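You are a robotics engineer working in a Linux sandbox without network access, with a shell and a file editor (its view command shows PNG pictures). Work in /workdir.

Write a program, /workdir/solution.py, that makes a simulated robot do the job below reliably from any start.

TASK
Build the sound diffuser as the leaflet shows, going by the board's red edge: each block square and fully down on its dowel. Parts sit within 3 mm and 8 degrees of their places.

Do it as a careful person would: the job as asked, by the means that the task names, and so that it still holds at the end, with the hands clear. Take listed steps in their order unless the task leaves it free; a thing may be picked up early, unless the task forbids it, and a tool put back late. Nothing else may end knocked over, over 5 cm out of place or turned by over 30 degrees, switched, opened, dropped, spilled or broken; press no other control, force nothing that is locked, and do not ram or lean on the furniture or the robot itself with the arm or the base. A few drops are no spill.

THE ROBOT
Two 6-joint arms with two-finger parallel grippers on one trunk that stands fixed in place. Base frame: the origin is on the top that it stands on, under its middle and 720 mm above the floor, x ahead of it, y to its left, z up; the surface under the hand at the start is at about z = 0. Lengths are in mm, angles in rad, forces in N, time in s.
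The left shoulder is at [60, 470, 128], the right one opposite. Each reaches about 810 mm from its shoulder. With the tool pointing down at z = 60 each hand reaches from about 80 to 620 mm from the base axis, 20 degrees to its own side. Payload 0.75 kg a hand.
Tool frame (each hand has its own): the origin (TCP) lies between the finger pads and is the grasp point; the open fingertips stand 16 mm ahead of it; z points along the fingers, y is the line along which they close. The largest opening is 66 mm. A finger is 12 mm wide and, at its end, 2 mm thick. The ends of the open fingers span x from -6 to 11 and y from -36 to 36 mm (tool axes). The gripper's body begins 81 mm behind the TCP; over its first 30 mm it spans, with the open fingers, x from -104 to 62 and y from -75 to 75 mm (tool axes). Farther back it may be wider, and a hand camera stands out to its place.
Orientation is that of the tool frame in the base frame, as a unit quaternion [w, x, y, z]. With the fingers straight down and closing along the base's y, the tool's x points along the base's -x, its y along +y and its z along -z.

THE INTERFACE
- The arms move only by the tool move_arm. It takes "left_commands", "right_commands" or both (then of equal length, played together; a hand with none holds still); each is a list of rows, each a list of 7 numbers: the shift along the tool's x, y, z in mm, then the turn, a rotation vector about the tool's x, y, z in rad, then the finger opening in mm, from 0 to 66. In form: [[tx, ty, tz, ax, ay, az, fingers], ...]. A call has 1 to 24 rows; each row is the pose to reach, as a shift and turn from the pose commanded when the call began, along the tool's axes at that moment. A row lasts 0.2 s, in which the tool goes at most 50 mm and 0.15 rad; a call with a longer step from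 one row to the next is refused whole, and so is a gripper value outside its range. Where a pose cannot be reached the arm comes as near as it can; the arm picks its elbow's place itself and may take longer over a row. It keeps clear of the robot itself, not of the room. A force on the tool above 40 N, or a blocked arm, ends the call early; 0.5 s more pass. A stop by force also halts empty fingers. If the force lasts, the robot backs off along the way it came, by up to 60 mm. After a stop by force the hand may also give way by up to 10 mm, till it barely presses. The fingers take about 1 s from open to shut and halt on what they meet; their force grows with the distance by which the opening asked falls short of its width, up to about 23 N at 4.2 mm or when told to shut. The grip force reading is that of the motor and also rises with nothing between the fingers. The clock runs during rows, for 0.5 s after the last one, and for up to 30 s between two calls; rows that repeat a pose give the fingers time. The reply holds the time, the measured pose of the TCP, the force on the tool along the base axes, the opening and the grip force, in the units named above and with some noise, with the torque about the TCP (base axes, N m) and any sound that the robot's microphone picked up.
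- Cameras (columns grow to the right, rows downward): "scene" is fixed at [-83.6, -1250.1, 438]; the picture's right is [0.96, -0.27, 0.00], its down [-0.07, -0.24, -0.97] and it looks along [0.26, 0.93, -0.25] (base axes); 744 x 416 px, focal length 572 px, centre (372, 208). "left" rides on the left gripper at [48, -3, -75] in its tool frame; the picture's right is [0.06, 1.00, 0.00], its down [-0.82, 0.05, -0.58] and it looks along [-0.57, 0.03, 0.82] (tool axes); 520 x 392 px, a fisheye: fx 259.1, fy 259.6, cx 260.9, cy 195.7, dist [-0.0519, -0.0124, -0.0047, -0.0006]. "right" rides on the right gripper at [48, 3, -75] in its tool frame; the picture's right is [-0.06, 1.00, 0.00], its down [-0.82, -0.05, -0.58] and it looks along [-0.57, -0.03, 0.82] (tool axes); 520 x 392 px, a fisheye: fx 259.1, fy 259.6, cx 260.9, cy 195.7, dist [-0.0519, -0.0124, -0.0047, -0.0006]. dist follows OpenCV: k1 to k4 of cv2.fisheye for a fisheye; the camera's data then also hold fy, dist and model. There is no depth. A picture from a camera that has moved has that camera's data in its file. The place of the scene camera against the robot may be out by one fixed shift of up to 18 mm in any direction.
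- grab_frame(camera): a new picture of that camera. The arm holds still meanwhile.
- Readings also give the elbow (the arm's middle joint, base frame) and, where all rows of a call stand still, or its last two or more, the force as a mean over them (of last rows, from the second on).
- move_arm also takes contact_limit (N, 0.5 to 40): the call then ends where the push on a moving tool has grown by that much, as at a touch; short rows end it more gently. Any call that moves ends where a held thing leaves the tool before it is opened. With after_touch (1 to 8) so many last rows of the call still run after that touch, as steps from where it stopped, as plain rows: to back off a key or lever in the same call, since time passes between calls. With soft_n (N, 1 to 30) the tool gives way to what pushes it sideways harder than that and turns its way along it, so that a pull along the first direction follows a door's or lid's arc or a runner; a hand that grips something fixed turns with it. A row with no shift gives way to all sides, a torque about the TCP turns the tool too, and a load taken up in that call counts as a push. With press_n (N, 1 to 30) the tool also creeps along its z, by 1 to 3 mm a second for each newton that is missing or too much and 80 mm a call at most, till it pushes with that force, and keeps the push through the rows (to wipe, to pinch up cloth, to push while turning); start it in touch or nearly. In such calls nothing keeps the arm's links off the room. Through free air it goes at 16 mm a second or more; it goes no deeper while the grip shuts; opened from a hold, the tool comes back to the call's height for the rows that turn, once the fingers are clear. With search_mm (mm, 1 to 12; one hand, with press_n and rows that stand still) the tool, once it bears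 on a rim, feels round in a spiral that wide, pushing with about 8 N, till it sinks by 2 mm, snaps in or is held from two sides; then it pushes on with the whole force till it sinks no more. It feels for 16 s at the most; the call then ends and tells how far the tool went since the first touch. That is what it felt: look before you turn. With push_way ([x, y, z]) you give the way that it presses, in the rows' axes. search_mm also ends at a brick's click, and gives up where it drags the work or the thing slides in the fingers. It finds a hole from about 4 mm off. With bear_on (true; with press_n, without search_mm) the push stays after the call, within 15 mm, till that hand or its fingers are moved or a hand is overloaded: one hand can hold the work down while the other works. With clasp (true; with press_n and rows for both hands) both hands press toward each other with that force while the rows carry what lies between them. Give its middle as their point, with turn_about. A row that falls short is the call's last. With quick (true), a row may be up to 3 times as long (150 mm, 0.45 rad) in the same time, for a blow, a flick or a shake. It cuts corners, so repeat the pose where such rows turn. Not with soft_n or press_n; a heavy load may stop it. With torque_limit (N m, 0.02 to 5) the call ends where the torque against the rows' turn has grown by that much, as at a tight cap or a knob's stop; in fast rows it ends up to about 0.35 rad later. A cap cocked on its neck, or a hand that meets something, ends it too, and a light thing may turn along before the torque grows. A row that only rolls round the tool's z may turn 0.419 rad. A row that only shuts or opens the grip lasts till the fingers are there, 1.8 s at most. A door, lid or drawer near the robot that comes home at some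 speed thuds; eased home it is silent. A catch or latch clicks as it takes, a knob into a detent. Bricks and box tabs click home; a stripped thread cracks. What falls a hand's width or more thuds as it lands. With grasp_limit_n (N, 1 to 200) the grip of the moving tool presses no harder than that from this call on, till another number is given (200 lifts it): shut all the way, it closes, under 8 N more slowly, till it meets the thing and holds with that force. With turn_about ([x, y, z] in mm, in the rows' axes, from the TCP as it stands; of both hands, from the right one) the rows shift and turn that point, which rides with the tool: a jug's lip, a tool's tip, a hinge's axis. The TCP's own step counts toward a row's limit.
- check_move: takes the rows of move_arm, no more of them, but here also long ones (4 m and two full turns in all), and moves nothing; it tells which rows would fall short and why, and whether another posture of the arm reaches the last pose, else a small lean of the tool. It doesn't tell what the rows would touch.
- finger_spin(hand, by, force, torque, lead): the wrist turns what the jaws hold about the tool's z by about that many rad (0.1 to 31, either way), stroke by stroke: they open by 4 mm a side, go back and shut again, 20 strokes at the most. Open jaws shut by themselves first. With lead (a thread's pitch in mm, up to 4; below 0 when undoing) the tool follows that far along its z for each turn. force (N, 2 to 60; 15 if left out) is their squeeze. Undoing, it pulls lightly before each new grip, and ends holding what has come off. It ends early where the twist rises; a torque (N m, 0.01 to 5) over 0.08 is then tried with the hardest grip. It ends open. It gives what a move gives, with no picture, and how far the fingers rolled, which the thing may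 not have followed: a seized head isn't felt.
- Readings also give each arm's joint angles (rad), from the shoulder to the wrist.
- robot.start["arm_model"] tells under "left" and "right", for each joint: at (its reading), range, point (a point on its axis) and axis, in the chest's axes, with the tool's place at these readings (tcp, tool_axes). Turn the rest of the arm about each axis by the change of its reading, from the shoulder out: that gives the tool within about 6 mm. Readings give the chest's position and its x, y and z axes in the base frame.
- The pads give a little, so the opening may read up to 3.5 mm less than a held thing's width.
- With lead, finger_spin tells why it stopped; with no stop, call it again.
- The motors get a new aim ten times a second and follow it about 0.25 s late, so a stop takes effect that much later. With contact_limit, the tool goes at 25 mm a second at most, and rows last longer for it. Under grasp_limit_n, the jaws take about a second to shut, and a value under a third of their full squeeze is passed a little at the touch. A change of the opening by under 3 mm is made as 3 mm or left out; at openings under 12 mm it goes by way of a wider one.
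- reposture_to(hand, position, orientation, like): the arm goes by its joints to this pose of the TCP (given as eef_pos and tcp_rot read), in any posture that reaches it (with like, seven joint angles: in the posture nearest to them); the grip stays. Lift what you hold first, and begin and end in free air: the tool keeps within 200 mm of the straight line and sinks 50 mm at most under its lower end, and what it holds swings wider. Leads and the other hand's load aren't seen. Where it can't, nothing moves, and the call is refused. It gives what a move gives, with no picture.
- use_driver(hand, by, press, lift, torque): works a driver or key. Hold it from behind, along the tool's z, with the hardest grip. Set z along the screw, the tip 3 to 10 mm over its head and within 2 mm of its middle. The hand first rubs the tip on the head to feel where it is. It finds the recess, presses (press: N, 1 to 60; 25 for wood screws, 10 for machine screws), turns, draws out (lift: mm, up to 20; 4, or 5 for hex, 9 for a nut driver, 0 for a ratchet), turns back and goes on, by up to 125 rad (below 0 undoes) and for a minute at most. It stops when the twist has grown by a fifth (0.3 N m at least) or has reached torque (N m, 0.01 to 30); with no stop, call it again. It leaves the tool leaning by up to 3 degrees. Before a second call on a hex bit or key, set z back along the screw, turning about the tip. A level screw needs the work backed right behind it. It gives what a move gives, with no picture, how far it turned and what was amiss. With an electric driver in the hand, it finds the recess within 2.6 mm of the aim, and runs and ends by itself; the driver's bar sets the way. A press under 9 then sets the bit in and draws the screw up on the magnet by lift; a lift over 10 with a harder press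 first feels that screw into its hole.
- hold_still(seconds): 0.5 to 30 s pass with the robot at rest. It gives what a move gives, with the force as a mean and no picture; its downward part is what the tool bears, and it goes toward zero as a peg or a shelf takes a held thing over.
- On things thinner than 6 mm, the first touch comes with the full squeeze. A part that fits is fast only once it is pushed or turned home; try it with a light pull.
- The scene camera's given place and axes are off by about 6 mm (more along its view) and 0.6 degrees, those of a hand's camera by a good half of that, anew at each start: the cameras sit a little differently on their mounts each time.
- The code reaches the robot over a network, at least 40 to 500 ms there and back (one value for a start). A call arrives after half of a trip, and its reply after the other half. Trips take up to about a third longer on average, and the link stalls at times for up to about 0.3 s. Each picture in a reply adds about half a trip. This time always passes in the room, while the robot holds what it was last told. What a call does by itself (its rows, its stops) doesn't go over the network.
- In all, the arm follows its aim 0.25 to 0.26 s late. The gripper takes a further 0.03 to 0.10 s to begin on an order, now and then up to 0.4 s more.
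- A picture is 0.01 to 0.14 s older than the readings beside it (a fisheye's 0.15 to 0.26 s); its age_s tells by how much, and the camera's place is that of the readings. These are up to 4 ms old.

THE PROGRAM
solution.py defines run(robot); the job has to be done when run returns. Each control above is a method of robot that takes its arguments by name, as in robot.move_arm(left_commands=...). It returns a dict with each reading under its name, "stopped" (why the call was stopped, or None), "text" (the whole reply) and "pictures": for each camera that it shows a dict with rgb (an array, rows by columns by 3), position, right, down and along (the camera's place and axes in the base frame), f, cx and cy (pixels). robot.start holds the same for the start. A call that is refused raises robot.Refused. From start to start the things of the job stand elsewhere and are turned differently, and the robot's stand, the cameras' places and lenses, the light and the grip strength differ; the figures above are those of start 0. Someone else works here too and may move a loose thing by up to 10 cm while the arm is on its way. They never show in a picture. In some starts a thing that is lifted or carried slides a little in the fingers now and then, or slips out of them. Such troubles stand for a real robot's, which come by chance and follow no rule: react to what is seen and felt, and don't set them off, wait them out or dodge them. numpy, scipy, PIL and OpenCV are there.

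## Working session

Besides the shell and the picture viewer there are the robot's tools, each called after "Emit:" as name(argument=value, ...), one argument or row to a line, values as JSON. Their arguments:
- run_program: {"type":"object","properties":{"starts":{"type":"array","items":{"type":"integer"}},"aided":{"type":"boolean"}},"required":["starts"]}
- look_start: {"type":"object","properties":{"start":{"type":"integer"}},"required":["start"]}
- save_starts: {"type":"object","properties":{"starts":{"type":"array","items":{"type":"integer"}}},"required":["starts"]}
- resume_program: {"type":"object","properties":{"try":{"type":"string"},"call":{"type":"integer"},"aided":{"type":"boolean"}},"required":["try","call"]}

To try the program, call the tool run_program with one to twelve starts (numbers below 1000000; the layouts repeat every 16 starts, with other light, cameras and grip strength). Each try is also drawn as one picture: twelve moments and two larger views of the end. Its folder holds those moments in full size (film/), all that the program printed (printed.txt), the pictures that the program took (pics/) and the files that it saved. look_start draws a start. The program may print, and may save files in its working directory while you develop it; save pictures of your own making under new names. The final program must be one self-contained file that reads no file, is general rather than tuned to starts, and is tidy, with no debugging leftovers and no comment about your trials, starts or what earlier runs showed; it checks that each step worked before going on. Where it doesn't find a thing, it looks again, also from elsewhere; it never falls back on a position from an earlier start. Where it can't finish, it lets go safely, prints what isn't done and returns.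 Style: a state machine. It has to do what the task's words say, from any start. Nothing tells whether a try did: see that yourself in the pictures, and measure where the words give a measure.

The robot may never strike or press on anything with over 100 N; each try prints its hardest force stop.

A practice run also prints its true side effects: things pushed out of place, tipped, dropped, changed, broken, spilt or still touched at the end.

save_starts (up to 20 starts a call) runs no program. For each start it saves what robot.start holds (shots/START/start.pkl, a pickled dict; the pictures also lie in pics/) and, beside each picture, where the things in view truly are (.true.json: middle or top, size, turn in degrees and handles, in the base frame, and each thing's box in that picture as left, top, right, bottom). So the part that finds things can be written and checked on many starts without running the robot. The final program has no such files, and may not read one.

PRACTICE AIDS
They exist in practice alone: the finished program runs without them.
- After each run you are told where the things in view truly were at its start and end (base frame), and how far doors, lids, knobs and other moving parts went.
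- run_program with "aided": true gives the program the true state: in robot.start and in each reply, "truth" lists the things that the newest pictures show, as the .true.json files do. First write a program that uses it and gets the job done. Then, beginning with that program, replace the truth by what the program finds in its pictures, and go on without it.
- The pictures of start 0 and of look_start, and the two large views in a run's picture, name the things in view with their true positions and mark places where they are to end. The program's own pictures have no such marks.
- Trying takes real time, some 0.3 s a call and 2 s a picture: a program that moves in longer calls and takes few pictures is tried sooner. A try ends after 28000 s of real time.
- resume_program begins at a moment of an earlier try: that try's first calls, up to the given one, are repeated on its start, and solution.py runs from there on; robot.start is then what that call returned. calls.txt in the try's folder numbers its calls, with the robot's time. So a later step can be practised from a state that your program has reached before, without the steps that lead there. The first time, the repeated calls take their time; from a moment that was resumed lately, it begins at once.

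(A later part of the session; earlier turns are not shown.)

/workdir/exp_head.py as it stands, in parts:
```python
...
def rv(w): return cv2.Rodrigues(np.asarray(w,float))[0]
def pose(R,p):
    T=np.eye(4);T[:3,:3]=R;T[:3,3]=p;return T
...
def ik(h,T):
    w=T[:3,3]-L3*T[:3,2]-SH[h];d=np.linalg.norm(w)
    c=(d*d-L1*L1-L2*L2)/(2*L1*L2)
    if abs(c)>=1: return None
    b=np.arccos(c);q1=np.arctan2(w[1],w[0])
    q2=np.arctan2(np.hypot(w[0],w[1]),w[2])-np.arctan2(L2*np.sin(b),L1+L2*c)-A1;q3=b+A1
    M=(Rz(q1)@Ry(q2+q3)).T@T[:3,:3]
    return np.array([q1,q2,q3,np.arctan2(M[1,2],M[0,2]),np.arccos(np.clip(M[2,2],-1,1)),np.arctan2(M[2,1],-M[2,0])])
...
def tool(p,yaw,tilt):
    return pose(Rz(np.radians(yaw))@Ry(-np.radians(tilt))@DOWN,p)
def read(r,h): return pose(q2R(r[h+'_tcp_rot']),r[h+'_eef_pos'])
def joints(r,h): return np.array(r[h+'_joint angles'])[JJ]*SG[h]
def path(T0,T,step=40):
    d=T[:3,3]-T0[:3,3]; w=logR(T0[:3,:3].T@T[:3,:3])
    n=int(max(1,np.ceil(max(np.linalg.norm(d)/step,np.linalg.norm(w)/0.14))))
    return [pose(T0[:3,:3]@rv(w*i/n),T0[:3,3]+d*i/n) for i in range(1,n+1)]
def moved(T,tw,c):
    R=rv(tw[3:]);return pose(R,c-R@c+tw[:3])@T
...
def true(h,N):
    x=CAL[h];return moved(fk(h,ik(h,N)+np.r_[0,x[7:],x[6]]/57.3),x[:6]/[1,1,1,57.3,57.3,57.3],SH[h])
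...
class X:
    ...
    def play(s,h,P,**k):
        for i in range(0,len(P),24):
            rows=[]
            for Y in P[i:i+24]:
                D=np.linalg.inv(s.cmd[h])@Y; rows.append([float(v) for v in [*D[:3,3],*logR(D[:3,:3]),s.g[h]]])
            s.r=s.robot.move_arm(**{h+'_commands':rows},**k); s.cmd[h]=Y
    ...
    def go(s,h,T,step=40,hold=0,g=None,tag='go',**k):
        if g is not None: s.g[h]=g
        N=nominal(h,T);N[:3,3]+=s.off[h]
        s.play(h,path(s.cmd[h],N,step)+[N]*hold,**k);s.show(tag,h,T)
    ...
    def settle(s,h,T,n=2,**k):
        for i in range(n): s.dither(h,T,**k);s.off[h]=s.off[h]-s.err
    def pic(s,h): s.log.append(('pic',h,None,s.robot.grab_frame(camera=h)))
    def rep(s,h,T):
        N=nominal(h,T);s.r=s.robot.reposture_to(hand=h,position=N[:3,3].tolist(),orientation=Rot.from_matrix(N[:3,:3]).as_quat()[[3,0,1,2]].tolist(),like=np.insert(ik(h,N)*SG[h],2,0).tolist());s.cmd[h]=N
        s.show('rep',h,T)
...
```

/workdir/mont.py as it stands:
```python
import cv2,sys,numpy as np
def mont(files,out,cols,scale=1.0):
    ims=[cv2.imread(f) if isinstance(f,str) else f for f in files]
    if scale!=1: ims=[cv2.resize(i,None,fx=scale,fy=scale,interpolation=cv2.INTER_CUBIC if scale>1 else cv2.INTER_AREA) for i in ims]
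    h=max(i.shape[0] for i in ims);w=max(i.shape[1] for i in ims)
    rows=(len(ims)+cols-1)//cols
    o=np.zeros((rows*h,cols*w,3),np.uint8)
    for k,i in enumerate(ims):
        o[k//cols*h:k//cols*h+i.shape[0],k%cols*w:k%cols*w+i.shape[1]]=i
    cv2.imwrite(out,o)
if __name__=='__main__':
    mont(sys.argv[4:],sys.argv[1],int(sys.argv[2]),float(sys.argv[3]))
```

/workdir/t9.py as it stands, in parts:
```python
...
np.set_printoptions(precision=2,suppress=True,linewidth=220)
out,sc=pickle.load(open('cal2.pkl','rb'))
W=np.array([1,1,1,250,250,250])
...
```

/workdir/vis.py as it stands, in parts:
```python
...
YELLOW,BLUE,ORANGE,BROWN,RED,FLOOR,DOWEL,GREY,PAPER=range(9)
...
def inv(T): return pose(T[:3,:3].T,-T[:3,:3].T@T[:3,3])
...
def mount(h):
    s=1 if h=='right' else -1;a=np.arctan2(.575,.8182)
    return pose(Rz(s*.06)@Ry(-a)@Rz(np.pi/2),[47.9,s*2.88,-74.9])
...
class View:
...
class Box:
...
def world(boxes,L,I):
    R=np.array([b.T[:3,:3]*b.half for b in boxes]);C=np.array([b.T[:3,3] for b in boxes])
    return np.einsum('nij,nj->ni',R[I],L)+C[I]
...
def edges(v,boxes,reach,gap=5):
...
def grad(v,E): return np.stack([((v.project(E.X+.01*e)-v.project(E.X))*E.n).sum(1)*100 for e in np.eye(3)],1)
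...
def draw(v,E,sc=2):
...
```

View /workdir/v/a.png

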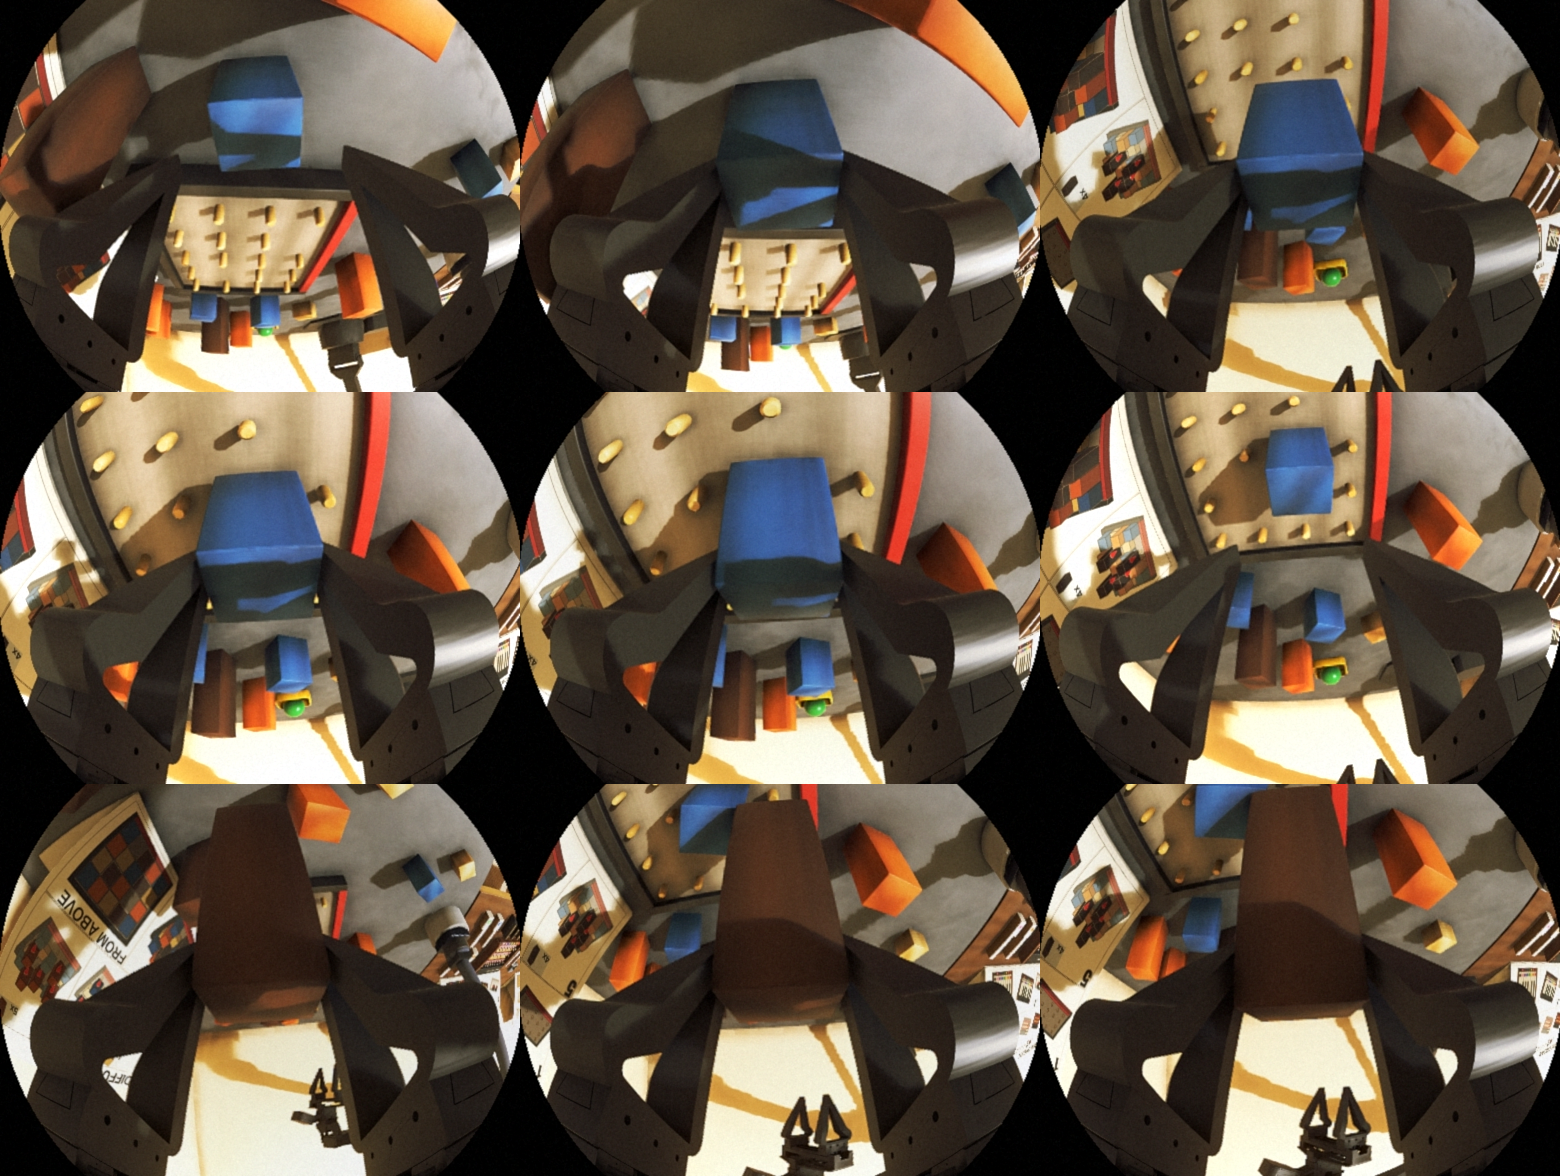

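```bash
cd /workdir && cut -c1-150 runs/005_start3/printed.txt | head -120; python3 -c "
import pickle
st,log=pickle.load(open('runs/006_start0/log.pkl','rb'))
print(log[5][3]['text']); print(log[-2][3]['text']); print(st['text'][:1500])"
```

```text
 [ 260.0  330.0  230.0] err [  -0.6   -1.4    1.4] [  -5.3   -4.4   -1.0   -2.0   -1.2   -8.9] [   3.0   -2.4    1.7] 2.0 
 [ 260.0 -330.0  230.0] err [   2.1    1.4    0.2] [  -1.7    0.6   -1.0    2.0  -10.2    8.9] [   3.1    2.7    1.5] 3.4 
rep [ 330.0  -20.0  150.0] err [  -0.5   -4.1  -10.0] [  -4.4    5.6   24.7    2.0   -3.9    1.4] [  -5.0   -9.0   -2.1] 5.3 
   pic [  -0.4   -4.0  -10.3] [  -3.7    7.3   21.9    1.0   -1.8    1.7]
   pic [  -0.3   -3.8  -10.5] [  -3.7    8.3   20.8    1.1   -1.8    1.7]
   pic [  -0.3   -3.8  -10.5] [  -3.7    8.3   20.8    1.1   -1.8    1.7]
   pic [  -0.3   -3.8  -10.5] [  -3.7    8.2   20.9    1.1   -2.0    1.7]
   pic [  -0.3   -3.8  -10.5] [  -3.7    8.2   21.0    1.0   -2.1    1.7]
   pic [  -0.3   -3.8  -10.4] [  -3.7    8.1   20.6    1.1   -1.8    1.7]
   pic [  -0.3   -3.8  -10.4] [  -3.7    8.1   20.7    1.1   -1.8    1.7]
   pic [  -0.2   -3.8  -10.4] [  -3.9    8.3   20.3    1.1   -1.7    1.5]
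   pic [  -0.2   -3.7  -10.4] [  -3.8    8.7   19.6    1.1   -1.5    1.6]
   pic [  -0.2   -3.7  -10.4] [  -3.8    8.7   19.6    1.1   -1.5    1.6]
   pic [  -0.2   -3.7  -10.4] [  -3.8    8.6   19.7    1.1   -1.6    1.5]
   pic [  -0.2   -3.7  -10.4] [  -3.8    8.6   19.8    1.1   -1.7    1.6]
   pic [  -0.2   -3.7  -10.4] [  -3.8    8.6   19.8    1.1   -1.8    1.5]
   pic [  -0.2   -3.7  -10.4] [  -3.8    8.5   20.0    1.1   -2.0    1.5]
hold [ 330.0  -20.0  150.0] err [  -0.1   -3.2  -10.2] [  -4.4    7.6   20.7    2.0   -3.9    1.4] [  -4.6   -9.1   -2.0] 8.2 
hold [ 330.0  -20.0  150.0] err [  -0.1   -3.0  -10.2] [  -4.4    9.6   18.7    2.0   -3.9    1.4] [  -4.3   -7.9   -2.0] 9.3 
hold [ 330.0  -20.0  150.0] err [  -0.1   -2.9  -10.2] [  -4.4    9.6   18.7    2.0   -3.9    1.4] [  -4.9   -7.4   -2.1] 10.4 
hold [ 330.0  -20.0  150.0] err [  -0.1   -2.8  -10.1] [  -4.4    9.6   18.7    2.0   -3.9    1.4] [  -4.2   -6.0   -1.7] 11.5 
hold [ 330.0  -20.0  150.0] err [   0.0   -2.7  -10.1] [  -2.4    9.6   17.7    2.0   -3.9    1.4] [  -3.6   -6.1   -0.5] 12.6 
hold [ 330.0  -20.0  150.0] err [  -0.1   -2.6  -10.0] [  -2.4    9.6   17.7    2.0   -3.9    1.4] [  -4.1   -7.1   -1.6] 13.7 
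hold [ 330.0  -20.0  150.0] err [  -0.1   -2.5  -10.0] [  -2.4    9.6   17.7    2.0   -3.9    1.4] [  -4.0   -6.0   -2.6] 14.8 
hold [ 330.0  -20.0  150.0] err [  -0.1   -2.5  -10.0] [  -2.4    9.6   17.7    2.0   -3.9    1.4] [  -2.8   -5.6   -1.2] 15.9 
down10 [ 330.0  -20.0   90.0] err [   0.2   -2.0   -4.7] [  -2.4    3.8    8.8    2.0   -3.1    1.4] [   0.0    1.3    2.3] 17.7 
   pic [   0.2   -2.3   -5.1] [  -3.2    4.9    8.7    1.5   -2.5    0.3]
   pic [   0.2   -2.3   -5.2] [  -3.2    5.0    8.9    1.5   -2.8    0.3]
   pic [   0.2   -2.3   -5.2] [  -3.2    5.0    8.9    1.5   -2.7    0.3]
   pic [   0.2   -2.3   -5.2] [  -3.2    5.1    8.7    1.5   -2.5    0.3]
   pic [   0.2   -2.3   -5.3] [  -3.2    5.1    9.0    1.5   -2.8    0.2]
   pic [   0.2   -2.3   -5.4] [  -3.2    5.2    8.8    1.5   -2.6    0.2]
   pic [   0.2   -2.3   -5.4] [  -3.2    5.2    8.8    1.5   -2.6    0.2]
   pic [   0.2   -2.4   -5.4] [  -3.3    4.9    9.4    1.5   -2.7    0.1]
   pic [   0.2   -2.4   -5.5] [  -3.3    5.1    9.5    1.5   -2.8    0.1]
   pic [   0.2   -2.4   -5.5] [  -3.3    5.1    9.5    1.5   -2.8    0.1]
   pic [   0.2   -2.4   -5.5] [  -3.3    5.2    9.4    1.5   -2.6    0.0]
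   pic [   0.2   -2.4   -5.6] [  -3.3    5.2    9.6    1.6   -2.9    0.0]
   pic [   0.1   -2.4   -5.6] [  -3.1    5.1    9.9    1.5   -2.9    0.2]
   pic [   0.1   -2.4   -5.6] [  -3.1    5.1    9.8    1.5   -2.8    0.2]
hold [ 330.0  -20.0   90.0] err [  -0.1   -2.2   -5.9] [  -2.4    4.8   11.8    2.0   -5.1   -0.6] [   0.7    1.1    1.7] 20.5 
hold [ 330.0  -20.0   90.0] err [  -0.3   -2.2   -6.2] [  -2.4    4.8   11.8    2.0   -5.1   -0.6] [   0.5    0.5    1.8] 21.6 
hold [ 330.0  -20.0   90.0] err [  -0.3   -2.4   -6.5] [  -2.4    4.8   11.8    2.0   -5.1   -0.6] [   0.4    0.7    2.0] 22.7 
hold [ 330.0  -20.0   90.0] err [  -0.4   -2.5   -6.7] [  -2.4    4.8   13.8    2.0   -5.1   -0.6] [  -0.1    0.6    2.0] 23.7 
hold [ 330.0  -20.0   90.0] err [  -0.5   -2.5   -6.9] [  -2.4    4.8   13.8    2.0   -5.1   -0.6] [   0.9    0.1    1.6] 24.8 
hold [ 330.0  -20.0   90.0] err [  -0.6   -2.5   -7.1] [  -2.4    6.8   13.8    2.0   -5.1   -0.6] [  -0.7   -0.1    0.7] 25.9 
same [ 330.0  -20.0   90.0] err [  -0.7   -2.5   -7.2] [  -2.4    6.8   13.8    2.0   -5.1   -0.6] [  -0.4    0.2    2.5] 26.7 
same [ 330.0  -20.0   90.0] err [  -0.7   -2.5   -7.4] [  -2.4    6.8   13.8    2.0   -5.1   -0.6] [   1.3   -0.2    0.9] 27.5 
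same [ 330.0  -20.0   90.0] err [  -0.8   -2.6   -7.5] [  -2.4    6.8   13.8    2.0   -5.1   -0.6] [   0.0    0.3    1.1] 28.2 
same [ 330.0  -20.0   90.0] err [  -0.8   -2.6   -7.6] [  -2.4    6.8   13.8    2.0   -5.1   -0.6] [  -0.1    0.1    0.6] 29.0 
same [ 330.0  -20.0   90.0] err [  -0.9   -2.7   -7.8] [  -2.4    6.8   13.8    2.0   -5.1   -0.6] [  -0.4   -0.3    1.1] 29.8 
same [ 330.0  -20.0   90.0] err [  -1.0   -2.7   -7.9] [  -2.4    6.8   15.8    2.0   -5.1   -0.6] [   0.6   -0.3    1.4] 30.6 
slow [ 330.0  -20.0   95.0] err [  -1.8   -4.1  -12.5] [  -2.4    9.6   23.5    2.0   -8.7   -0.6] [  -3.9   -6.7   -1.5] 32.0 
slow [ 330.0  -20.0  100.0] err [  -2.3   -5.0  -15.7] [  -2.4   12.2   30.7    2.0  -11.6   -0.6] [  -2.5   -5.1   -1.5] 33.4 
slow [ 330.0  -20.0  105.0] err [  -1.7   -4.0  -14.3] [  -2.4   14.5   22.5    2.0   -7.6   -0.6] [  -4.7   -6.3   -1.8] 34.7 
slow [ 330.0  -20.0  110.0] err [  -1.9   -4.0  -15.5] [  -2.4   16.5   23.7    2.0   -4.8   -0.6] [  -3.6   -5.3   -2.2] 36.1 
slow [ 330.0  -20.0  115.0] err [  -1.9   -4.1  -17.2] [  -2.4   18.2   25.5    2.0   -8.3   -0.6] [  -1.6   -2.5   -2.9] 37.5 
slow [ 330.0  -20.0  120.0] err [  -1.3   -3.3  -15.7] [  -2.4   19.5   20.9    2.0   -5.0   -0.6] [  -3.1   -5.1   -1.9] 38.9 
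slow [ 330.0  -20.0  120.0] err [  -1.3   -3.2  -15.6] [  -2.4   19.5   18.9    2.0   -5.0   -0.6] [  -2.7   -5.2   -2.8] 39.7 
slow [ 330.0  -20.0  115.0] err [  -0.2   -1.5  -10.6] [  -2.4   18.2    4.5    2.0   -0.3   -0.6] [   4.0    5.6    1.9] 41.1 
slow [ 330.0  -20.0  110.0] err [   0.4   -0.6   -7.2] [  -2.4   16.5   -4.3    2.0    5.2   -0.6] [   1.8    2.6    2.0] 42.5 
slow [ 330.0  -20.0  105.0] err [  -0.1   -1.2   -7.4] [  -2.4   14.5   -1.5    2.0    4.4   -0.6] [   1.8    2.0    1.5] 43.9 
slow [ 330.0  -20.0  100.0] err [   0.4   -0.5   -5.1] [  -2.4   14.2   -7.3    2.0    7.4   -0.6] [   1.5    1.3    1.4] 45.2 
slow [ 330.0  -20.0   95.0] err [  -0.4   -1.9   -6.9] [  -2.4   11.6    2.5    2.0    3.3   -0.6] [   1.1    2.3    1.7] 46.6 
slow [ 330.0  -20.0   90.0] err [  -0.1   -1.3   -5.2] [  -2.4    8.8    1.8    2.0    3.9   -0.6] [   0.0    1.0    2.7] 48.0 
slow [ 330.0  -20.0   85.0] err [  -0.3   -1.7   -6.5] [  -2.4   12.6   -0.5    0.0    6.3   -0.6] [   0.1   -1.1    0.9] 49.4 
   pic [  -0.2   -1.7   -6.3] [  -1.5   13.4   -2.5    0.5    7.8    0.0]
   pic [  -0.1   -1.5   -6.3] [  -1.6   13.5   -2.6    0.5    6.8   -0.0]
   pic [  -0.1   -1.5   -6.3] [  -1.6   13.5   -2.4    0.5    6.6   -0.0]
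   pic [  -0.1   -1.5   -6.4] [  -1.6   13.6   -2.3    0.5    6.4   -0.0]
   pic [  -0.1   -1.5   -6.4] [  -1.6   13.6   -2.3    0.5    6.5   -0.0]
   pic [  -0.1   -1.5   -6.4] [  -1.6   13.7   -2.4    0.4    6.6   -0.0]
   pic [  -0.1   -1.5   -6.5] [  -1.6   13.8   -2.3    0.4    6.5    0.0]
   pic [  -0.1   -1.5   -6.5] [  -1.6   13.8   -2.3    0.5    6.5   -0.0]
j0   4 [ 331.8  -21.1   85.0] err [  -2.1   -0.4   -7.0] [   1.6   12.6    0.5   -0.0    4.3   -0.6] [   0.8    1.2    2.7] 51.6 
j0   8 [ 333.6  -22.2   85.0] err [  -3.8   -0.0   -8.0] [   5.6   13.6    4.5    0.0    2.3   -0.6] [   0.9    2.9    2.4] 52.8 
j0  12 [ 335.4  -23.3   85.0] err [  -4.1   -0.0   -8.3] [   6.6   13.6    4.5    0.0    2.3   -0.6] [   0.0    1.1    1.3] 54.0 
j0  16 [ 337.2  -24.4   85.0] err [  -4.6    0.6   -8.6] [   8.6   13.6    4.5    0.0    0.3   -0.6] [  -0.7    0.0    0.3] 55.2 
j0  20 [ 338.9  -25.5   85.0] err [  -4.5    0.3   -8.6] [   8.6   13.6    4.5   -2.0    0.3   -0.6] [  -1.1    1.0    1.5] 56.4 
j0  16 [ 337.2  -24.4   85.0] err [  -3.0   -1.3   -8.7] [   3.6   13.6    4.5   -2.0    4.3   -0.6] [  -3.1   -2.8    0.8] 57.5 
j0  12 [ 335.4  -23.3   85.0] err [  -1.1   -2.4   -9.0] [  -0.4   13.6    4.5   -2.0    4.3   -0.6] [  -1.4   -3.2    0.6] 58.7 
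j0   8 [ 333.6  -22.2   85.0] err [   0.4   -2.9  -10.8] [  -3.4   13.6   11.5    0.0   -6.7    1.4] [   3.0    4.8    1.1] 59.9 
j0   4 [ 331.8  -21.1   85.0] err [   0.2   -4.9  -10.9] [  -5.4   13.6   11.5   -0.0    2.3   -0.6] [  -3.6   -6.9   -1.3] 61.1 
j0   0 [ 330.0  -20.0   85.0] err [   0.7   -5.3  -10.8] [  -5.4   13.6   11.5   -0.0    4.3   -0.6] [  -4.1   -7.4   -1.7] 62.3 
j0  -4 [ 328.2  -18.9   85.0] err [   0.9   -5.3  -10.9] [  -6.4   13.6   11.5   -0.0    4.3   -0.6] [  -3.4   -6.7   -1.3] 63.5 
j0  -8 [ 326.4  -17.9   85.0] err [   1.2   -5.6  -10.7] [  -8.4   13.6    9.5    0.0    4.3   -0.6] [  -4.3   -7.1   -0.4] 64.7 
j0  -4 [ 328.2  -18.9   85.0] err [  -0.5   -4.2  -10.7] [  -3.4   15.6    9.5    2.0    2.3   -0.6] [  -2.1   -2.6    1.0] 65.9 
j0   0 [ 330.0  -20.0   85.0] err [  -2.4   -3.3  -10.3] [   0.6   15.6    7.5    2.0    6.3   -0.6] [  -5.1   -7.6   -1.5] 67.1 
j1   4 [ 330.2  -19.7   89.2] err [  -2.1   -2.8  -14.6] [  -0.4   23.6    7.5    2.0    0.3   -0.6] [  -0.6    0.4   -0.4] 68.9 
j1   8 [ 330.3  -19.5   93.4] err [  -2.0   -2.8  -19.6] [  -0.4   31.6   11.5    2.0   -2.7   -0.6] [   1.6    2.8   -1.4] 70.7 
j1  12 [ 330.5  -19.2   97.6] err [  -2.8   -3.6  -22.4] [  -0.4   36.6    9.5    2.0    2.3   -0.6] [   2.0    4.1   -2.3] 72.5 
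j1  16 [ 330.6  -19.1  101.8] err [  -2.7   -3.6  -22.7] [  -0.4   37.6    9.5    2.0    2.3   -0.6] [   1.5    2.2   -3.2] 74.2 
j1  20 [ 330.7  -18.9  106.0] err [  -2.4   -3.7  -22.5] [  -0.4   38.6    9.5    2.0    6.3   -0.6] [   2.6    4.7   -1.7] 76.0 
j1  16 [ 330.6  -19.1  101.8] err [  -1.5   -1.7  -18.0] [  -0.4   28.6    9.5    2.0   -4.7   -0.6] [   4.6    6.5   -0.3] 77.8 
j1  12 [ 330.5  -19.2   97.6] err [  -1.1   -1.9  -13.6] [  -0.4   20.6    9.5   -2.0   -2.7   -0.6] [   3.0    5.5    0.7] 79.6 
j1   8 [ 330.3  -19.5   93.4] err [  -1.5   -3.1  -10.3] [  -0.4   12.6   13.5   -2.0    0.3   -0.6] [   0.0    1.1    0.0] 81.4 
j1   4 [ 330.2  -19.7   89.2] err [  -1.4   -2.3   -7.5] [  -0.4    8.6   13.5    0.0   -2.7   -0.6] [  -1.3   -2.0    1.2] 83.2 
j1   0 [ 330.0  -20.0   85.0] err [  -1.5   -2.5   -7.8] [  -0.4    8.6    9.5   -0.0    0.3   -0.6] [   0.1   -1.3    1.4] 85.0 
j1  -4 [ 329.8  -20.3   80.8] err [  -1.9   -3.2   -9.3] [  -0.4   12.6    9.5   -0.0    4.3   -0.6] [  -2.6   -6.9   -0.2] 86.7 
j1  -8 [ 329.6  -20.6   76.6] err [  -1.3   -2.6   -7.2] [  -0.4    8.6    9.5   -2.0   -0.7   -0.6] [   0.0   -1.7    1.8] 88.6 
j1  -4 [ 329.8  -20.3   80.8] err [  -2.0   -3.1  -11.5] [  -0.4   16.6    9.5   -0.0    2.3   -0.6] [  -0.7   -1.8    0.5] 90.3 
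j1   0 [ 330.0  -20.0   85.0] err [  -1.8   -3.1  -14.9] [  -0.4   24.6    6.5   -0.0    4.3   -0.6] [  -1.1   -1.4   -0.7] 92.1 
j2   4 [ 331.0  -18.3   87.4] err [  -2.4   -3.9  -16.5] [  -0.4   24.6   12.5   -0.0    2.3   -0.6] [  -1.1   -2.4   -1.0] 93.5 
j2   8 [ 332.0  -16.7   89.8] err [  -2.9   -5.0  -18.0] [  -0.4   24.6   16.5    0.0    0.3   -0.6] [  -2.0   -5.3   -2.1] 94.9 
j2  12 [ 333.0  -15.0   92.2] err [  -2.6   -4.2  -15.7] [  -0.4   24.6   10.5    0.0    6.3   -0.6] [  -3.1   -5.5   -2.4] 96.3 
j2  16 [ 334.0  -13.4   94.6] err [  -2.6   -3.7  -15.3] [  -0.4   24.6    8.5    0.0    7.3   -0.6] [  -3.7   -6.0   -1.5] 97.7 
j2  20 [ 334.9  -11.8   97.0] err [  -2.2   -3.9  -15.5] [  -0.4   24.6    9.5    0.0    6.3   -0.6] [  -3.5   -6.3   -2.1] 99.0 
j2  16 [ 334.0  -13.4   94.6] err [  -0.9   -1.3  -14.8] [  -0.4   24.6    6.5    0.0   -4.7   -0.6] [   3.2    6.7    1.0] 100.5 
j2  12 [ 333.0  -15.0   92.2] err [  -0.2   -1.5  -12.4] [  -0.4   24.6    0.5   -2.0    2.3   -0.6] [   3.3    5.2    2.5] 101.8 
j2   8 [ 332.0  -16.7   89.8] err [  -1.4   -2.0  -13.0] [  -0.4   24.6    1.5    2.0    6.3   -0.6] [  -1.1   -1.2   -1.1] 103.2 
j2   4 [ 331.0  -18.3   87.4] err [  -0.9   -2.3  -14.7] [  -0.4   24.6    8.5   -2.0   -2.7   -0.6] [   2.6    5.0    0.3] 104.7 
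j2   0 [ 330.0  -20.0   85.0] err [  -0.5   -1.8  -14.4] [  -0.4   22.6    6.5   -2.0   -4.7   -0.6] [   2.5    2.8   -0.8] 106.1 
j2  -4 [ 329.0  -21.7   82.6] err [  -0.7   -1.7  -12.2] [  -0.4   22.6   -0.5   -2.0    4.3   -0.6] [  -0.6   -1.1   -0.2] 107.5 
j2  -8 [ 328.0  -23.4   80.3] err [  -1.1   -1.3  -12.6] [  -0.4   22.6    0.5    2.0    0.3   -0.6] [   2.9    5.9    1.2] 108.9 
j2  -4 [ 329.0  -21.7   82.6] err [  -2.1   -3.0  -14.9] [  -0.4   22.6   10.5    2.0   -0.7   -0.6] [   0.9    2.5   -0.8] 110.2 
j2   0 [ 330.0  -20.0   85.0] err [  -2.7   -4.2  -16.6] [  -0.4   22.6   14.5    2.0    0.3   -0.6] [  -1.0   -1.6   -0.5] 111.6 
j3   4 [ 330.7  -20.4   85.0] err [  -2.7   -4.0  -14.7] [  -0.4   22.6    9.5    2.0    7.3   -0.6] [  -3.5   -5.2   -1.5] 112.4 
j3   8 [ 331.4  -20.8   85.0] err [  -3.3   -3.5  -14.4] [  -0.4   22.6    9.5    5.0    7.3   -0.6] [  -2.6   -5.7   -1.4] 113.2 
j3  12 [ 332.0  -21.2   85.0] err [  -2.1   -2.2  -14.4] [  -0.4   22.6    7.5    3.0   -0.7   -0.6] [   1.9    2.8   -1.3] 114.0 
j3  16 [ 332.7  -21.6   85.0] err [  -2.8   -3.2  -13.8] [  -0.4   22.6    7.5    4.0    7.3   -0.6] [  -3.6   -6.1   -1.5] 114.7 
t: 13.6
left_eef_pos: [260.2, 326.6, 224.5]
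left_tcp_rot: [0.005, 0.285, 0.958, 0.019]
left_contact_force: [1.6, -2.3, 1.2]
left_ft_torque: [-0.02, 0.04, 0.07]
left_grip_width: 66.0
left_finger_force: 0.1
left_joint angles: [0.653, -0.37, 0.0, 1.958, -0.038, 1.559, 0.075]
left_elbow: [18.1, 502.0, 429.1]
right_eef_pos: [343.7, -173.3, 85.4]
right_tcp_rot: [-0.079, 0.715, -0.687, -0.104]
right_contact_force: [1.3, 0.6, -0.4]
right_ft_torque: [0.01, -0.03, 0.0]
right_grip_width: 66.0
right_finger_force: 0.0
right_joint angles: [0.7, 0.183, 0.0, 1.852, 0.269, 0.988, -1.047]
right_elbow: [146.1, -396.9, 412.1]
right joints allow a turn about the tool's z of: [4.014, -1.92]
chest position: [-0.1, 0.0, 128.0]
chest axes: [[1.0, 0.0, 0.0], [0.0, 1.0, 0.0], [0.0, 0.0, 1.0]]
t: 222.8
left_eef_pos: [260.0, 328.4, 224.7]
left_tcp_rot: [0.006, 0.285, 0.958, 0.019]
left_contact_force: [-0.4, 0.8, -0.6]
left_ft_torque: [0.06, 0.01, -0.04]
left_grip_width: 66.0
left_finger_force: 0.0
left_joint angles: [0.649, -0.375, 0.0, 1.96, -0.04, 1.559, 0.07]
left_elbow: [17.0, 503.1, 428.9]
right_eef_pos: [286.7, 5.3, 207.8]
right_tcp_rot: [0.16, -0.65, 0.718, 0.19]
right_contact_force: [-0.4, 0.3, -3.5]
right_ft_torque: [0.06, -0.02, 0.04]
right_grip_width: 50.2
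right_finger_force: 0.1
right_joint angles: [1.025, 0.295, 0.0, 1.325, 0.3, 1.112, -0.525]
right_elbow: [135.1, -346.8, 398.2]
right joints allow a turn about the tool's z of: [3.491, -2.443]
chest position: [-0.1, 0.0, 128.0]
chest axes: [[1.0, 0.0, 0.0], [0.0, 1.0, 0.0], [0.0, 0.0, 1.0]]
t: 0.0
left_eef_pos: [351.9, 27.6, 212.7]
left_tcp_rot: [-0.006, 0.003, 1.0, 0.01]
left_contact_force: [-0.9, 0.5, -0.5]
left_ft_torque: [-0.03, -0.02, 0.0]
left_grip_width: 66.0
left_finger_force: 0.1
left_joint angles: [0.988, 0.857, 0.0, 0.255, 0.0, 2.053, 0.981]
left_elbow: [206.0, 248.0, 279.0]
right_eef_pos: [296.9, -193.3, 293.5]
right_tcp_rot: [-0.007, -0.002, 1.0, -0.007]
right_contact_force: [-0.6, 0.5, 0.1]
right_ft_torque: [-0.04, -0.02, 0.01]
right_grip_width: 66.0
right_finger_force: 0.0
right_joint angles: [0.862, 0.056, 0.0, 1.285, 0.002, 1.822, 0.859]
right_elbow: [110.1, -412.1, 424.1]
chest position: [-0.1, 0.0, 128.0]
chest axes: [[1.0, 0.0004, 0.0], [-0.0004, 1.0, 0.0], [0.0, 0.0, 1.0]]
```

```bash
cd /workdir && cat > t10.py <<'E'
from vis import *
from mont import mont
import exp_head as X
np.set_printoptions(precision=2,suppress=True,linewidth=200)
out,sc=pickle.load(open('cal2.pkl','rb'))
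st,log=pickle.load(open('runs/006_start0/log.pkl','rb'))
S=sc[0];Bd=S[:23];Bl=S[23:]
blue=[b for b in Bl if np.hypot(*(b.T[:2,3]-[345,-176]))<5][0];Bl=[b for b in Bl if b is not blue]
h='right';G=None;xb=np.zeros(3);ims=[]
for i,e in enumerate(log):
    if e[0]!='pic': continue
    r=log[i-1][3];p=e[3]['pictures'][h];v=View(p,mount(h),r[h+'_grip_width']);Tt=X.true(h,v.T@inv(v.M));v.T=Tt@v.M
    if log[i-1][0]=='shut':
        if G is not None: break
        G=inv(v.T)@blue.T
    if G is None: continue
    T0=v.T.copy();x=np.r_[np.zeros(12),xb]
    if r[h+'_grip_width']>45: G=inv(v.T)@last
    def model(x):
        C=moved(T0,x[:6],T0[:3,3]);Mb=moved(np.eye(4),np.r_[x[12:14],0,0,0,x[14]],Bd[2].T[:3,3])
        return C,[Box(BLUE,C@G@pose(rv(x[9:12]),x[6:9]),[38,38,55])]+[Box(b.kind,Mb@b.T,b.half*2) for b in Bd]+Bl
    for reach in (10,8,6,4,3,2,2):
        v.T,B=model(x);E=edges(v,B,reach);g=grad(v,E)
        J=np.stack([((world(model(x+1e-4*e_)[1],E.L,E.I)-E.X)*g).sum(1)*1e4 for e_ in np.eye(15)],1);J[:,:6]+=np.c_[-g,-np.cross(E.X-v.T[:3,3],g)]
        w=E.w/(1+(E.r/max(.5,reach/4))**2);pr=1/np.array([3]*3+[.02]*3+[3]*3+[.1]*3+[20,20,.2])**2
        x+=np.linalg.solve(J.T@(J*w[:,None])+np.diag(pr),J.T@(w*E.r)-pr*x)
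    v.T,B=model(x);G=inv(v.T)@B[0].T;xb=x[12:];last=B[0].T
    A=inv(B[3].T)@B[0].T@pose(np.eye(3),[0,0,-27.5]);A[2,3]-=B[3].half[2]
    print(i,log[i-1][0],'cam',x[:3],'board',xb*[1,1,57],'bottom',A[:3,3]-[-20,0,0],'lean',A[:2,2]*57,'yaw',round((np.degrees(np.arctan2(A[1,0],A[0,0]))+45)%90-45,1))
    ims.append(draw(v,E,1))
mont(ims[2:26:2],'v/a.png',4,.9)
E
python3 t10.py
```

```text
12 shut cam [-1.95 -1.77 -0.11] board [-0.17 -1.84 -0.09] bottom [  15.08 -173.71  -18.64] lean [-0.51  0.53] yaw 7.3
14 go cam [-0.35 -1.07 -0.85] board [0.08 1.2  0.15] bottom [  15.31 -176.24  107.11] lean [-0.35  0.47] yaw 7.3
16 go cam [-0.5  -3.73  0.34] board [ 0.11 -0.6   0.14] bottom [ 0.71 -0.97 91.26] lean [-0.5 -2.2] yaw -0.1
21 dith cam [-1.53 -2.63  0.1 ] board [ 0.   -0.35 -0.12] bottom [-3.7   1.01 12.81] lean [ 0.9  -2.73] yaw 0.2
26   down cam [-1.4  -2.73  0.36] board [ 0.   -0.22 -0.03] bottom [-0.5   9.36  4.45] lean [ 2.15 -3.66] yaw 0.7
31 dith cam [-1.44 -2.55  0.12] board [-0.   -0.31 -0.03] bottom [-2.45 -1.8  16.35] lean [2.6  1.15] yaw 0.8
36   down cam [-1.43 -2.58 -0.08] board [ 0.03 -0.25 -0.03] bottom [-0.04  0.67  5.03] lean [0.48 5.21] yaw 0.3
41 dith cam [-1.54 -2.35 -0.02] board [-1.86 -3.98  0.87] bottom [ 1.68  2.19 15.95] lean [2.33 1.85] yaw -0.7
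46   down cam [-1.4  -2.53  0.2 ] board [-1.73 -4.01  0.93] bottom [4.29 9.97 5.01] lean [ 2.5  -0.83] yaw -1.0
51 dith cam [-1.69 -2.6  -0.13] board [-1.77 -3.91  0.92] bottom [ 2.12  2.16 14.97] lean [3.19 3.08] yaw -0.2
56   down cam [-1.69 -2.78 -0.05] board [-1.71 -3.92  0.92] bottom [2.63 7.01 5.08] lean [3.27 1.21] yaw -0.3
61 dith cam [-1.89 -2.66 -0.09] board [-1.87 -3.88  0.87] bottom [ 2.92 -0.25 17.18] lean [3.43 5.31] yaw -0.2
66   down cam [-1.91 -2.64 -0.16] board [-1.77 -3.93  0.91] bottom [4.38 6.79 5.18] lean [3.53 2.83] yaw -0.3
71 dith cam [-1.66 -2.51 -0.  ] board [-1.61 -3.86  0.91] bottom [-3.12 -1.21 17.27] lean [3.94 8.53] yaw 0.3
76   down cam [-1.58 -2.79  0.13] board [-1.77 -3.9   0.93] bottom [-2.57  6.11  0.52] lean [4.   4.26] yaw 0.3
81 dith cam [-1.84 -2.81  0.08] board [-3.    0.96  1.36] bottom [-2.18 -6.   17.18] lean [3.94 8.76] yaw 0.1
86   down cam [-1.39 -2.73  0.09] board [-2.74 -6.45  1.43] bottom [ 1.18 10.54  4.41] lean [3.78 4.77] yaw -0.3
91 dith cam [-1.61 -2.49  0.12] board [-2.92 -6.75  1.47] bottom [-1.1  -3.27 19.25] lean [3.94 8.9 ] yaw 0.0
96   down cam [-1.54 -2.58 -0.13] board [-2.95 -6.86  1.52] bottom [2.62 6.42 5.56] lean [3.41 3.97] yaw -0.4
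101 dith cam [-1.59 -2.76  0.1 ] board [-3.1  -6.89  1.43] bottom [-1.03 -4.7  17.18] lean [4.01 8.57] yaw 0.1
106   down cam [-1.49 -2.57  0.02] board [-2.99 -6.87  1.46] bottom [1.06 4.21 6.04] lean [3.47 4.09] yaw -0.2
111 dith cam [-1.63 -2.47 -0.18] board [-3.14 -7.    1.44] bottom [-1.2   0.19 16.68] lean [3.76 7.98] yaw -0.0
116   down cam [-1.58 -2.59  0.23] board [-2.98 -7.04  1.47] bottom [-2.64  6.18  0.34] lean [4.01 4.09] yaw 0.0
118 open cam [-1.82 -2.35  0.03] board [-3.36 -6.71  1.4 ] bottom [-2.43  5.5   1.39] lean [3.42 2.96] yaw -0.1
120 go cam [-0.91 -2.05 -1.7 ] board [-2.92 -6.61  1.62] bottom [0.35 0.56 7.68] lean [ 0.65 12.51] yaw -2.0
125 dith cam [-1.49 -2.32 -0.5 ] board [-2.41 -6.57  1.15] bottom [ 0.02 -1.07 10.95] lean [-0.74 13.  ] yaw 0.5
129 dith cam [-1.99 -2.44 -1.37] board [-2.53 -1.81  1.84] bottom [ 0.19 -6.89 11.32] lean [-0.23 11.79] yaw -0.0
```

```bash
cd /workdir && sed -i 's/ims.append(draw(v,E,1))/ims.append(draw(v,E,3)[:800,400:1200])/; s/mont(ims\[2:26:2\],.v\/a.png.,4,.9)/mont([ims[k] for k in (2,3,4,14,23,24)],"v\/a.png",3,.75)/' t10.py && python3 t10.py >/dev/null
```

```text
(no output)
```

View /workdir/v/a.png

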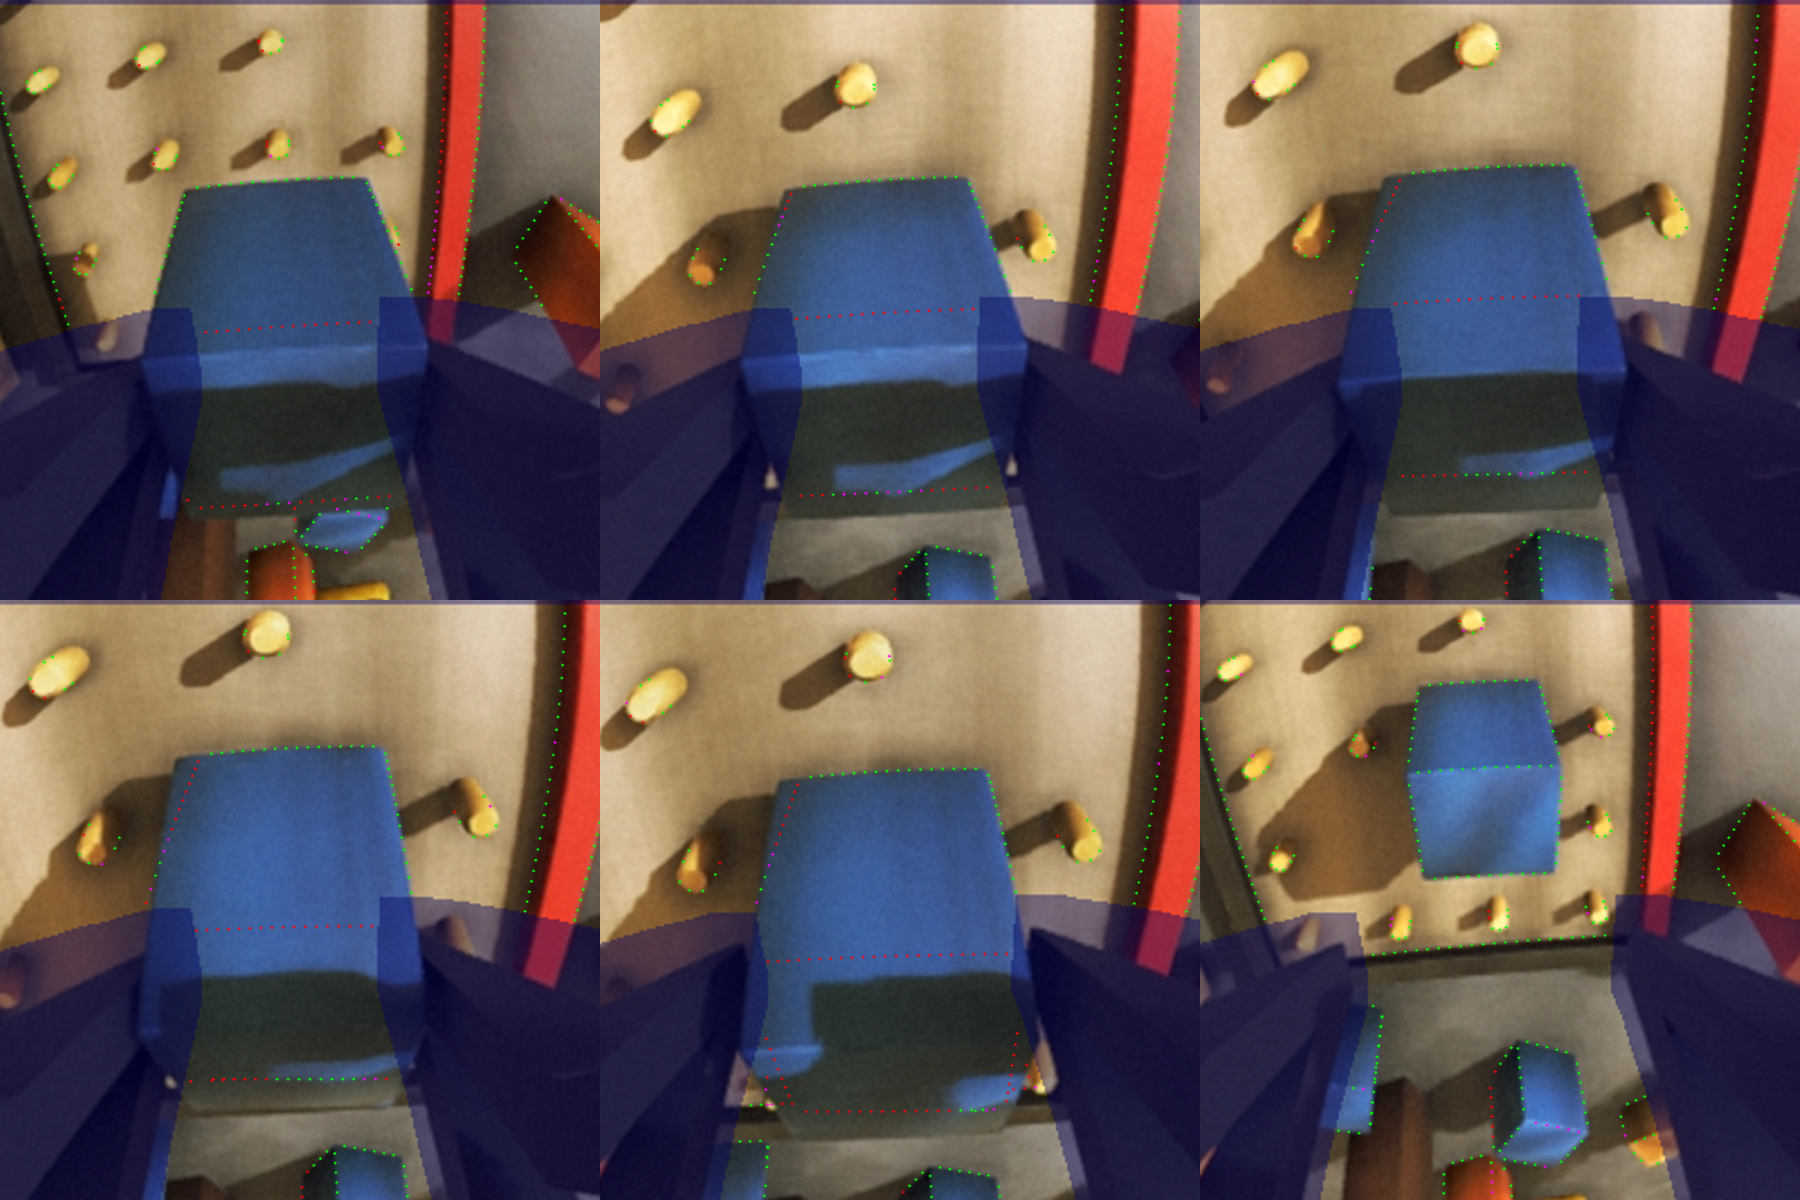

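```bash
cd /workdir && cat > body.py <<'E'
def body(x):
    x.rep('left',tool([260,330,230],-30,0));x.rep('right',tool([260,-330,230],30,0))
    h='right'
    def mv(P,tag,**k):
        x.play(h,P,**k);r=x.r;T=P[-1];A=read(r,h);u=np.array([.514,.857,0]);t=np.array([-.857,.514,0]);e=A[:3,3]-T[:3,3];F=np.array(r[h+'_contact_force'])
        print(tag,np.array([e@u,e@t,e[2]]),(joints(r,h)-ik(h,T))*1000,np.array([F@u,F@t,F[2]]),r['t']);x.log.append((tag,h,T,r))
    def P(r=0,z=0): return tool([330+.514*r,-20+.857*r,85+z],90,0)
    mv(path(x.cmd[h],P(0,80))+path(P(0,80),P(),15),'go')
    for r in list(np.arange(1,13)*.5)+list(np.arange(11,-1,-1)*.5): mv([P(r)],'r%.2f'%r)
    for i in range(8): mv([P(.02*(i%2+1))],'tiny')
    for i in range(8): mv([P(.2*(i%2+1))],'small')
    for i in range(8): mv([P(0,1),P()],'updown')
    for i in range(8): mv([P(0,1),P(),P(),P()],'updownhold')
    for i in range(20): mv([P(0,-i-1)],'z%d'%(-i-1))
    def pick(p,H,yaw,tilt,depth=5):
        x.go(h,tool([*p,200],yaw,tilt));x.go(h,tool([*p,H+40],yaw,tilt));x.settle(h,tool([*p,H+30],yaw,tilt));x.pic(h)
        x.go(h,tool([*p,H],yaw,tilt),step=10);x.settle(h,tool([*p,H-depth],yaw,tilt));x.pic(h)
        x.go(h,tool([*p,H-depth],yaw,tilt),g=0,hold=4,tag='shut');x.pic(h)
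        x.go(h,tool([*p,H+130],yaw,tilt),step=25);x.pic(h)
    mv(path(x.cmd[h],P(0,80)),'go')
    pick([345,-176],55,98,0,8)
    x.go(h,tool([300,40,270],80,70))
    x.go('left',tool([300,220,230],-80,80));x.pic('left')
    x.go('left',tool([310,170,200],-90,95),hold=2);x.pic('left')
    x.go(h,tool([300,70,270],80,70),hold=2);x.pic('left')
    x.go(h,tool([300,70,270],80,45),hold=2);x.pic('left')
E
cat exp_head.py body.py > solution.py
```

```text
(no output)
```

Emit:
run_program(
  starts=[0],
  aided=true,
)

```text
start 0: the program ran to its end; ended at 108 s after 102 calls; force stops 0; side effects: sd blue1 is still touched; picture: runs/007_start0/film.png
truly, at the start (base frame, mm): diffuser block middle [92.0, 223.0, 15.0], turned 155.0 degrees; diffuser block middle [47.0, -174.0, 15.0], turned -54.0 degrees; diffuser block middle [220.0, -293.0, 15.0], turned 136.0 degrees; diffuser block middle [221.0, 256.0, 15.0], turned 32.0 degrees; diffuser block middle [345.0, -176.0, 28.0], turned -82.0 degrees; diffuser block middle [408.0, 159.0, 28.0], turned -105.0 degrees; diffuser block middle [306.0, 202.0, 28.0], turned 64.0 degrees; diffuser block middle [135.0, -142.0, 28.0], turned -36.0 degrees; diffuser block middle [187.0, -410.0, 28.0], turned 110.0 degrees; diffuser block middle [197.0, 54.0, 40.0], turned -23.0 degrees; diffuser block middle [346.0, 321.0, 40.0], turned -69.0 degrees; diffuser block middle [515.0, 268.0, 40.0], turned -60.0 degrees; diffuser block middle [310.0, -254.0, 40.0], turned 78.0 degrees; diffuser block middle [502.0, 176.0, 40.0], turned -107.0 degrees; diffuser block middle [495.0, -363.0, 53.0], turned -134.0 degrees; diffuser block middle [368.0, -285.0, 53.0], turned -3.0 degrees
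truly, at the end (base frame, mm): diffuser block middle [92.0, 223.0, 15.0], turned 155.0 degrees; diffuser block middle [47.0, -174.0, 15.0], turned -54.0 degrees; diffuser block middle [220.0, -293.0, 15.0], turned 136.0 degrees; diffuser block middle [221.0, 256.0, 15.0], turned 32.0 degrees; diffuser block middle [308.0, 86.0, 251.0], turned -101.0 degrees; diffuser block middle [408.0, 159.0, 28.0], turned -105.0 degrees; diffuser block middle [306.0, 202.0, 28.0], turned 64.0 degrees; diffuser block middle [135.0, -142.0, 28.0], turned -36.0 degrees; diffuser block middle [187.0, -410.0, 28.0], turned 110.0 degrees; diffuser block middle [197.0, 54.0, 40.0], turned -23.0 degrees; diffuser block middle [346.0, 321.0, 40.0], turned -69.0 degrees; diffuser block middle [515.0, 268.0, 40.0], turned -60.0 degrees; diffuser block middle [310.0, -254.0, 40.0], turned 78.0 degrees; diffuser block middle [502.0, 176.0, 40.0], turned -107.0 degrees; diffuser block middle [495.0, -363.0, 53.0], turned -134.0 degrees; diffuser block middle [368.0, -285.0, 53.0], turned -3.0 degrees
```

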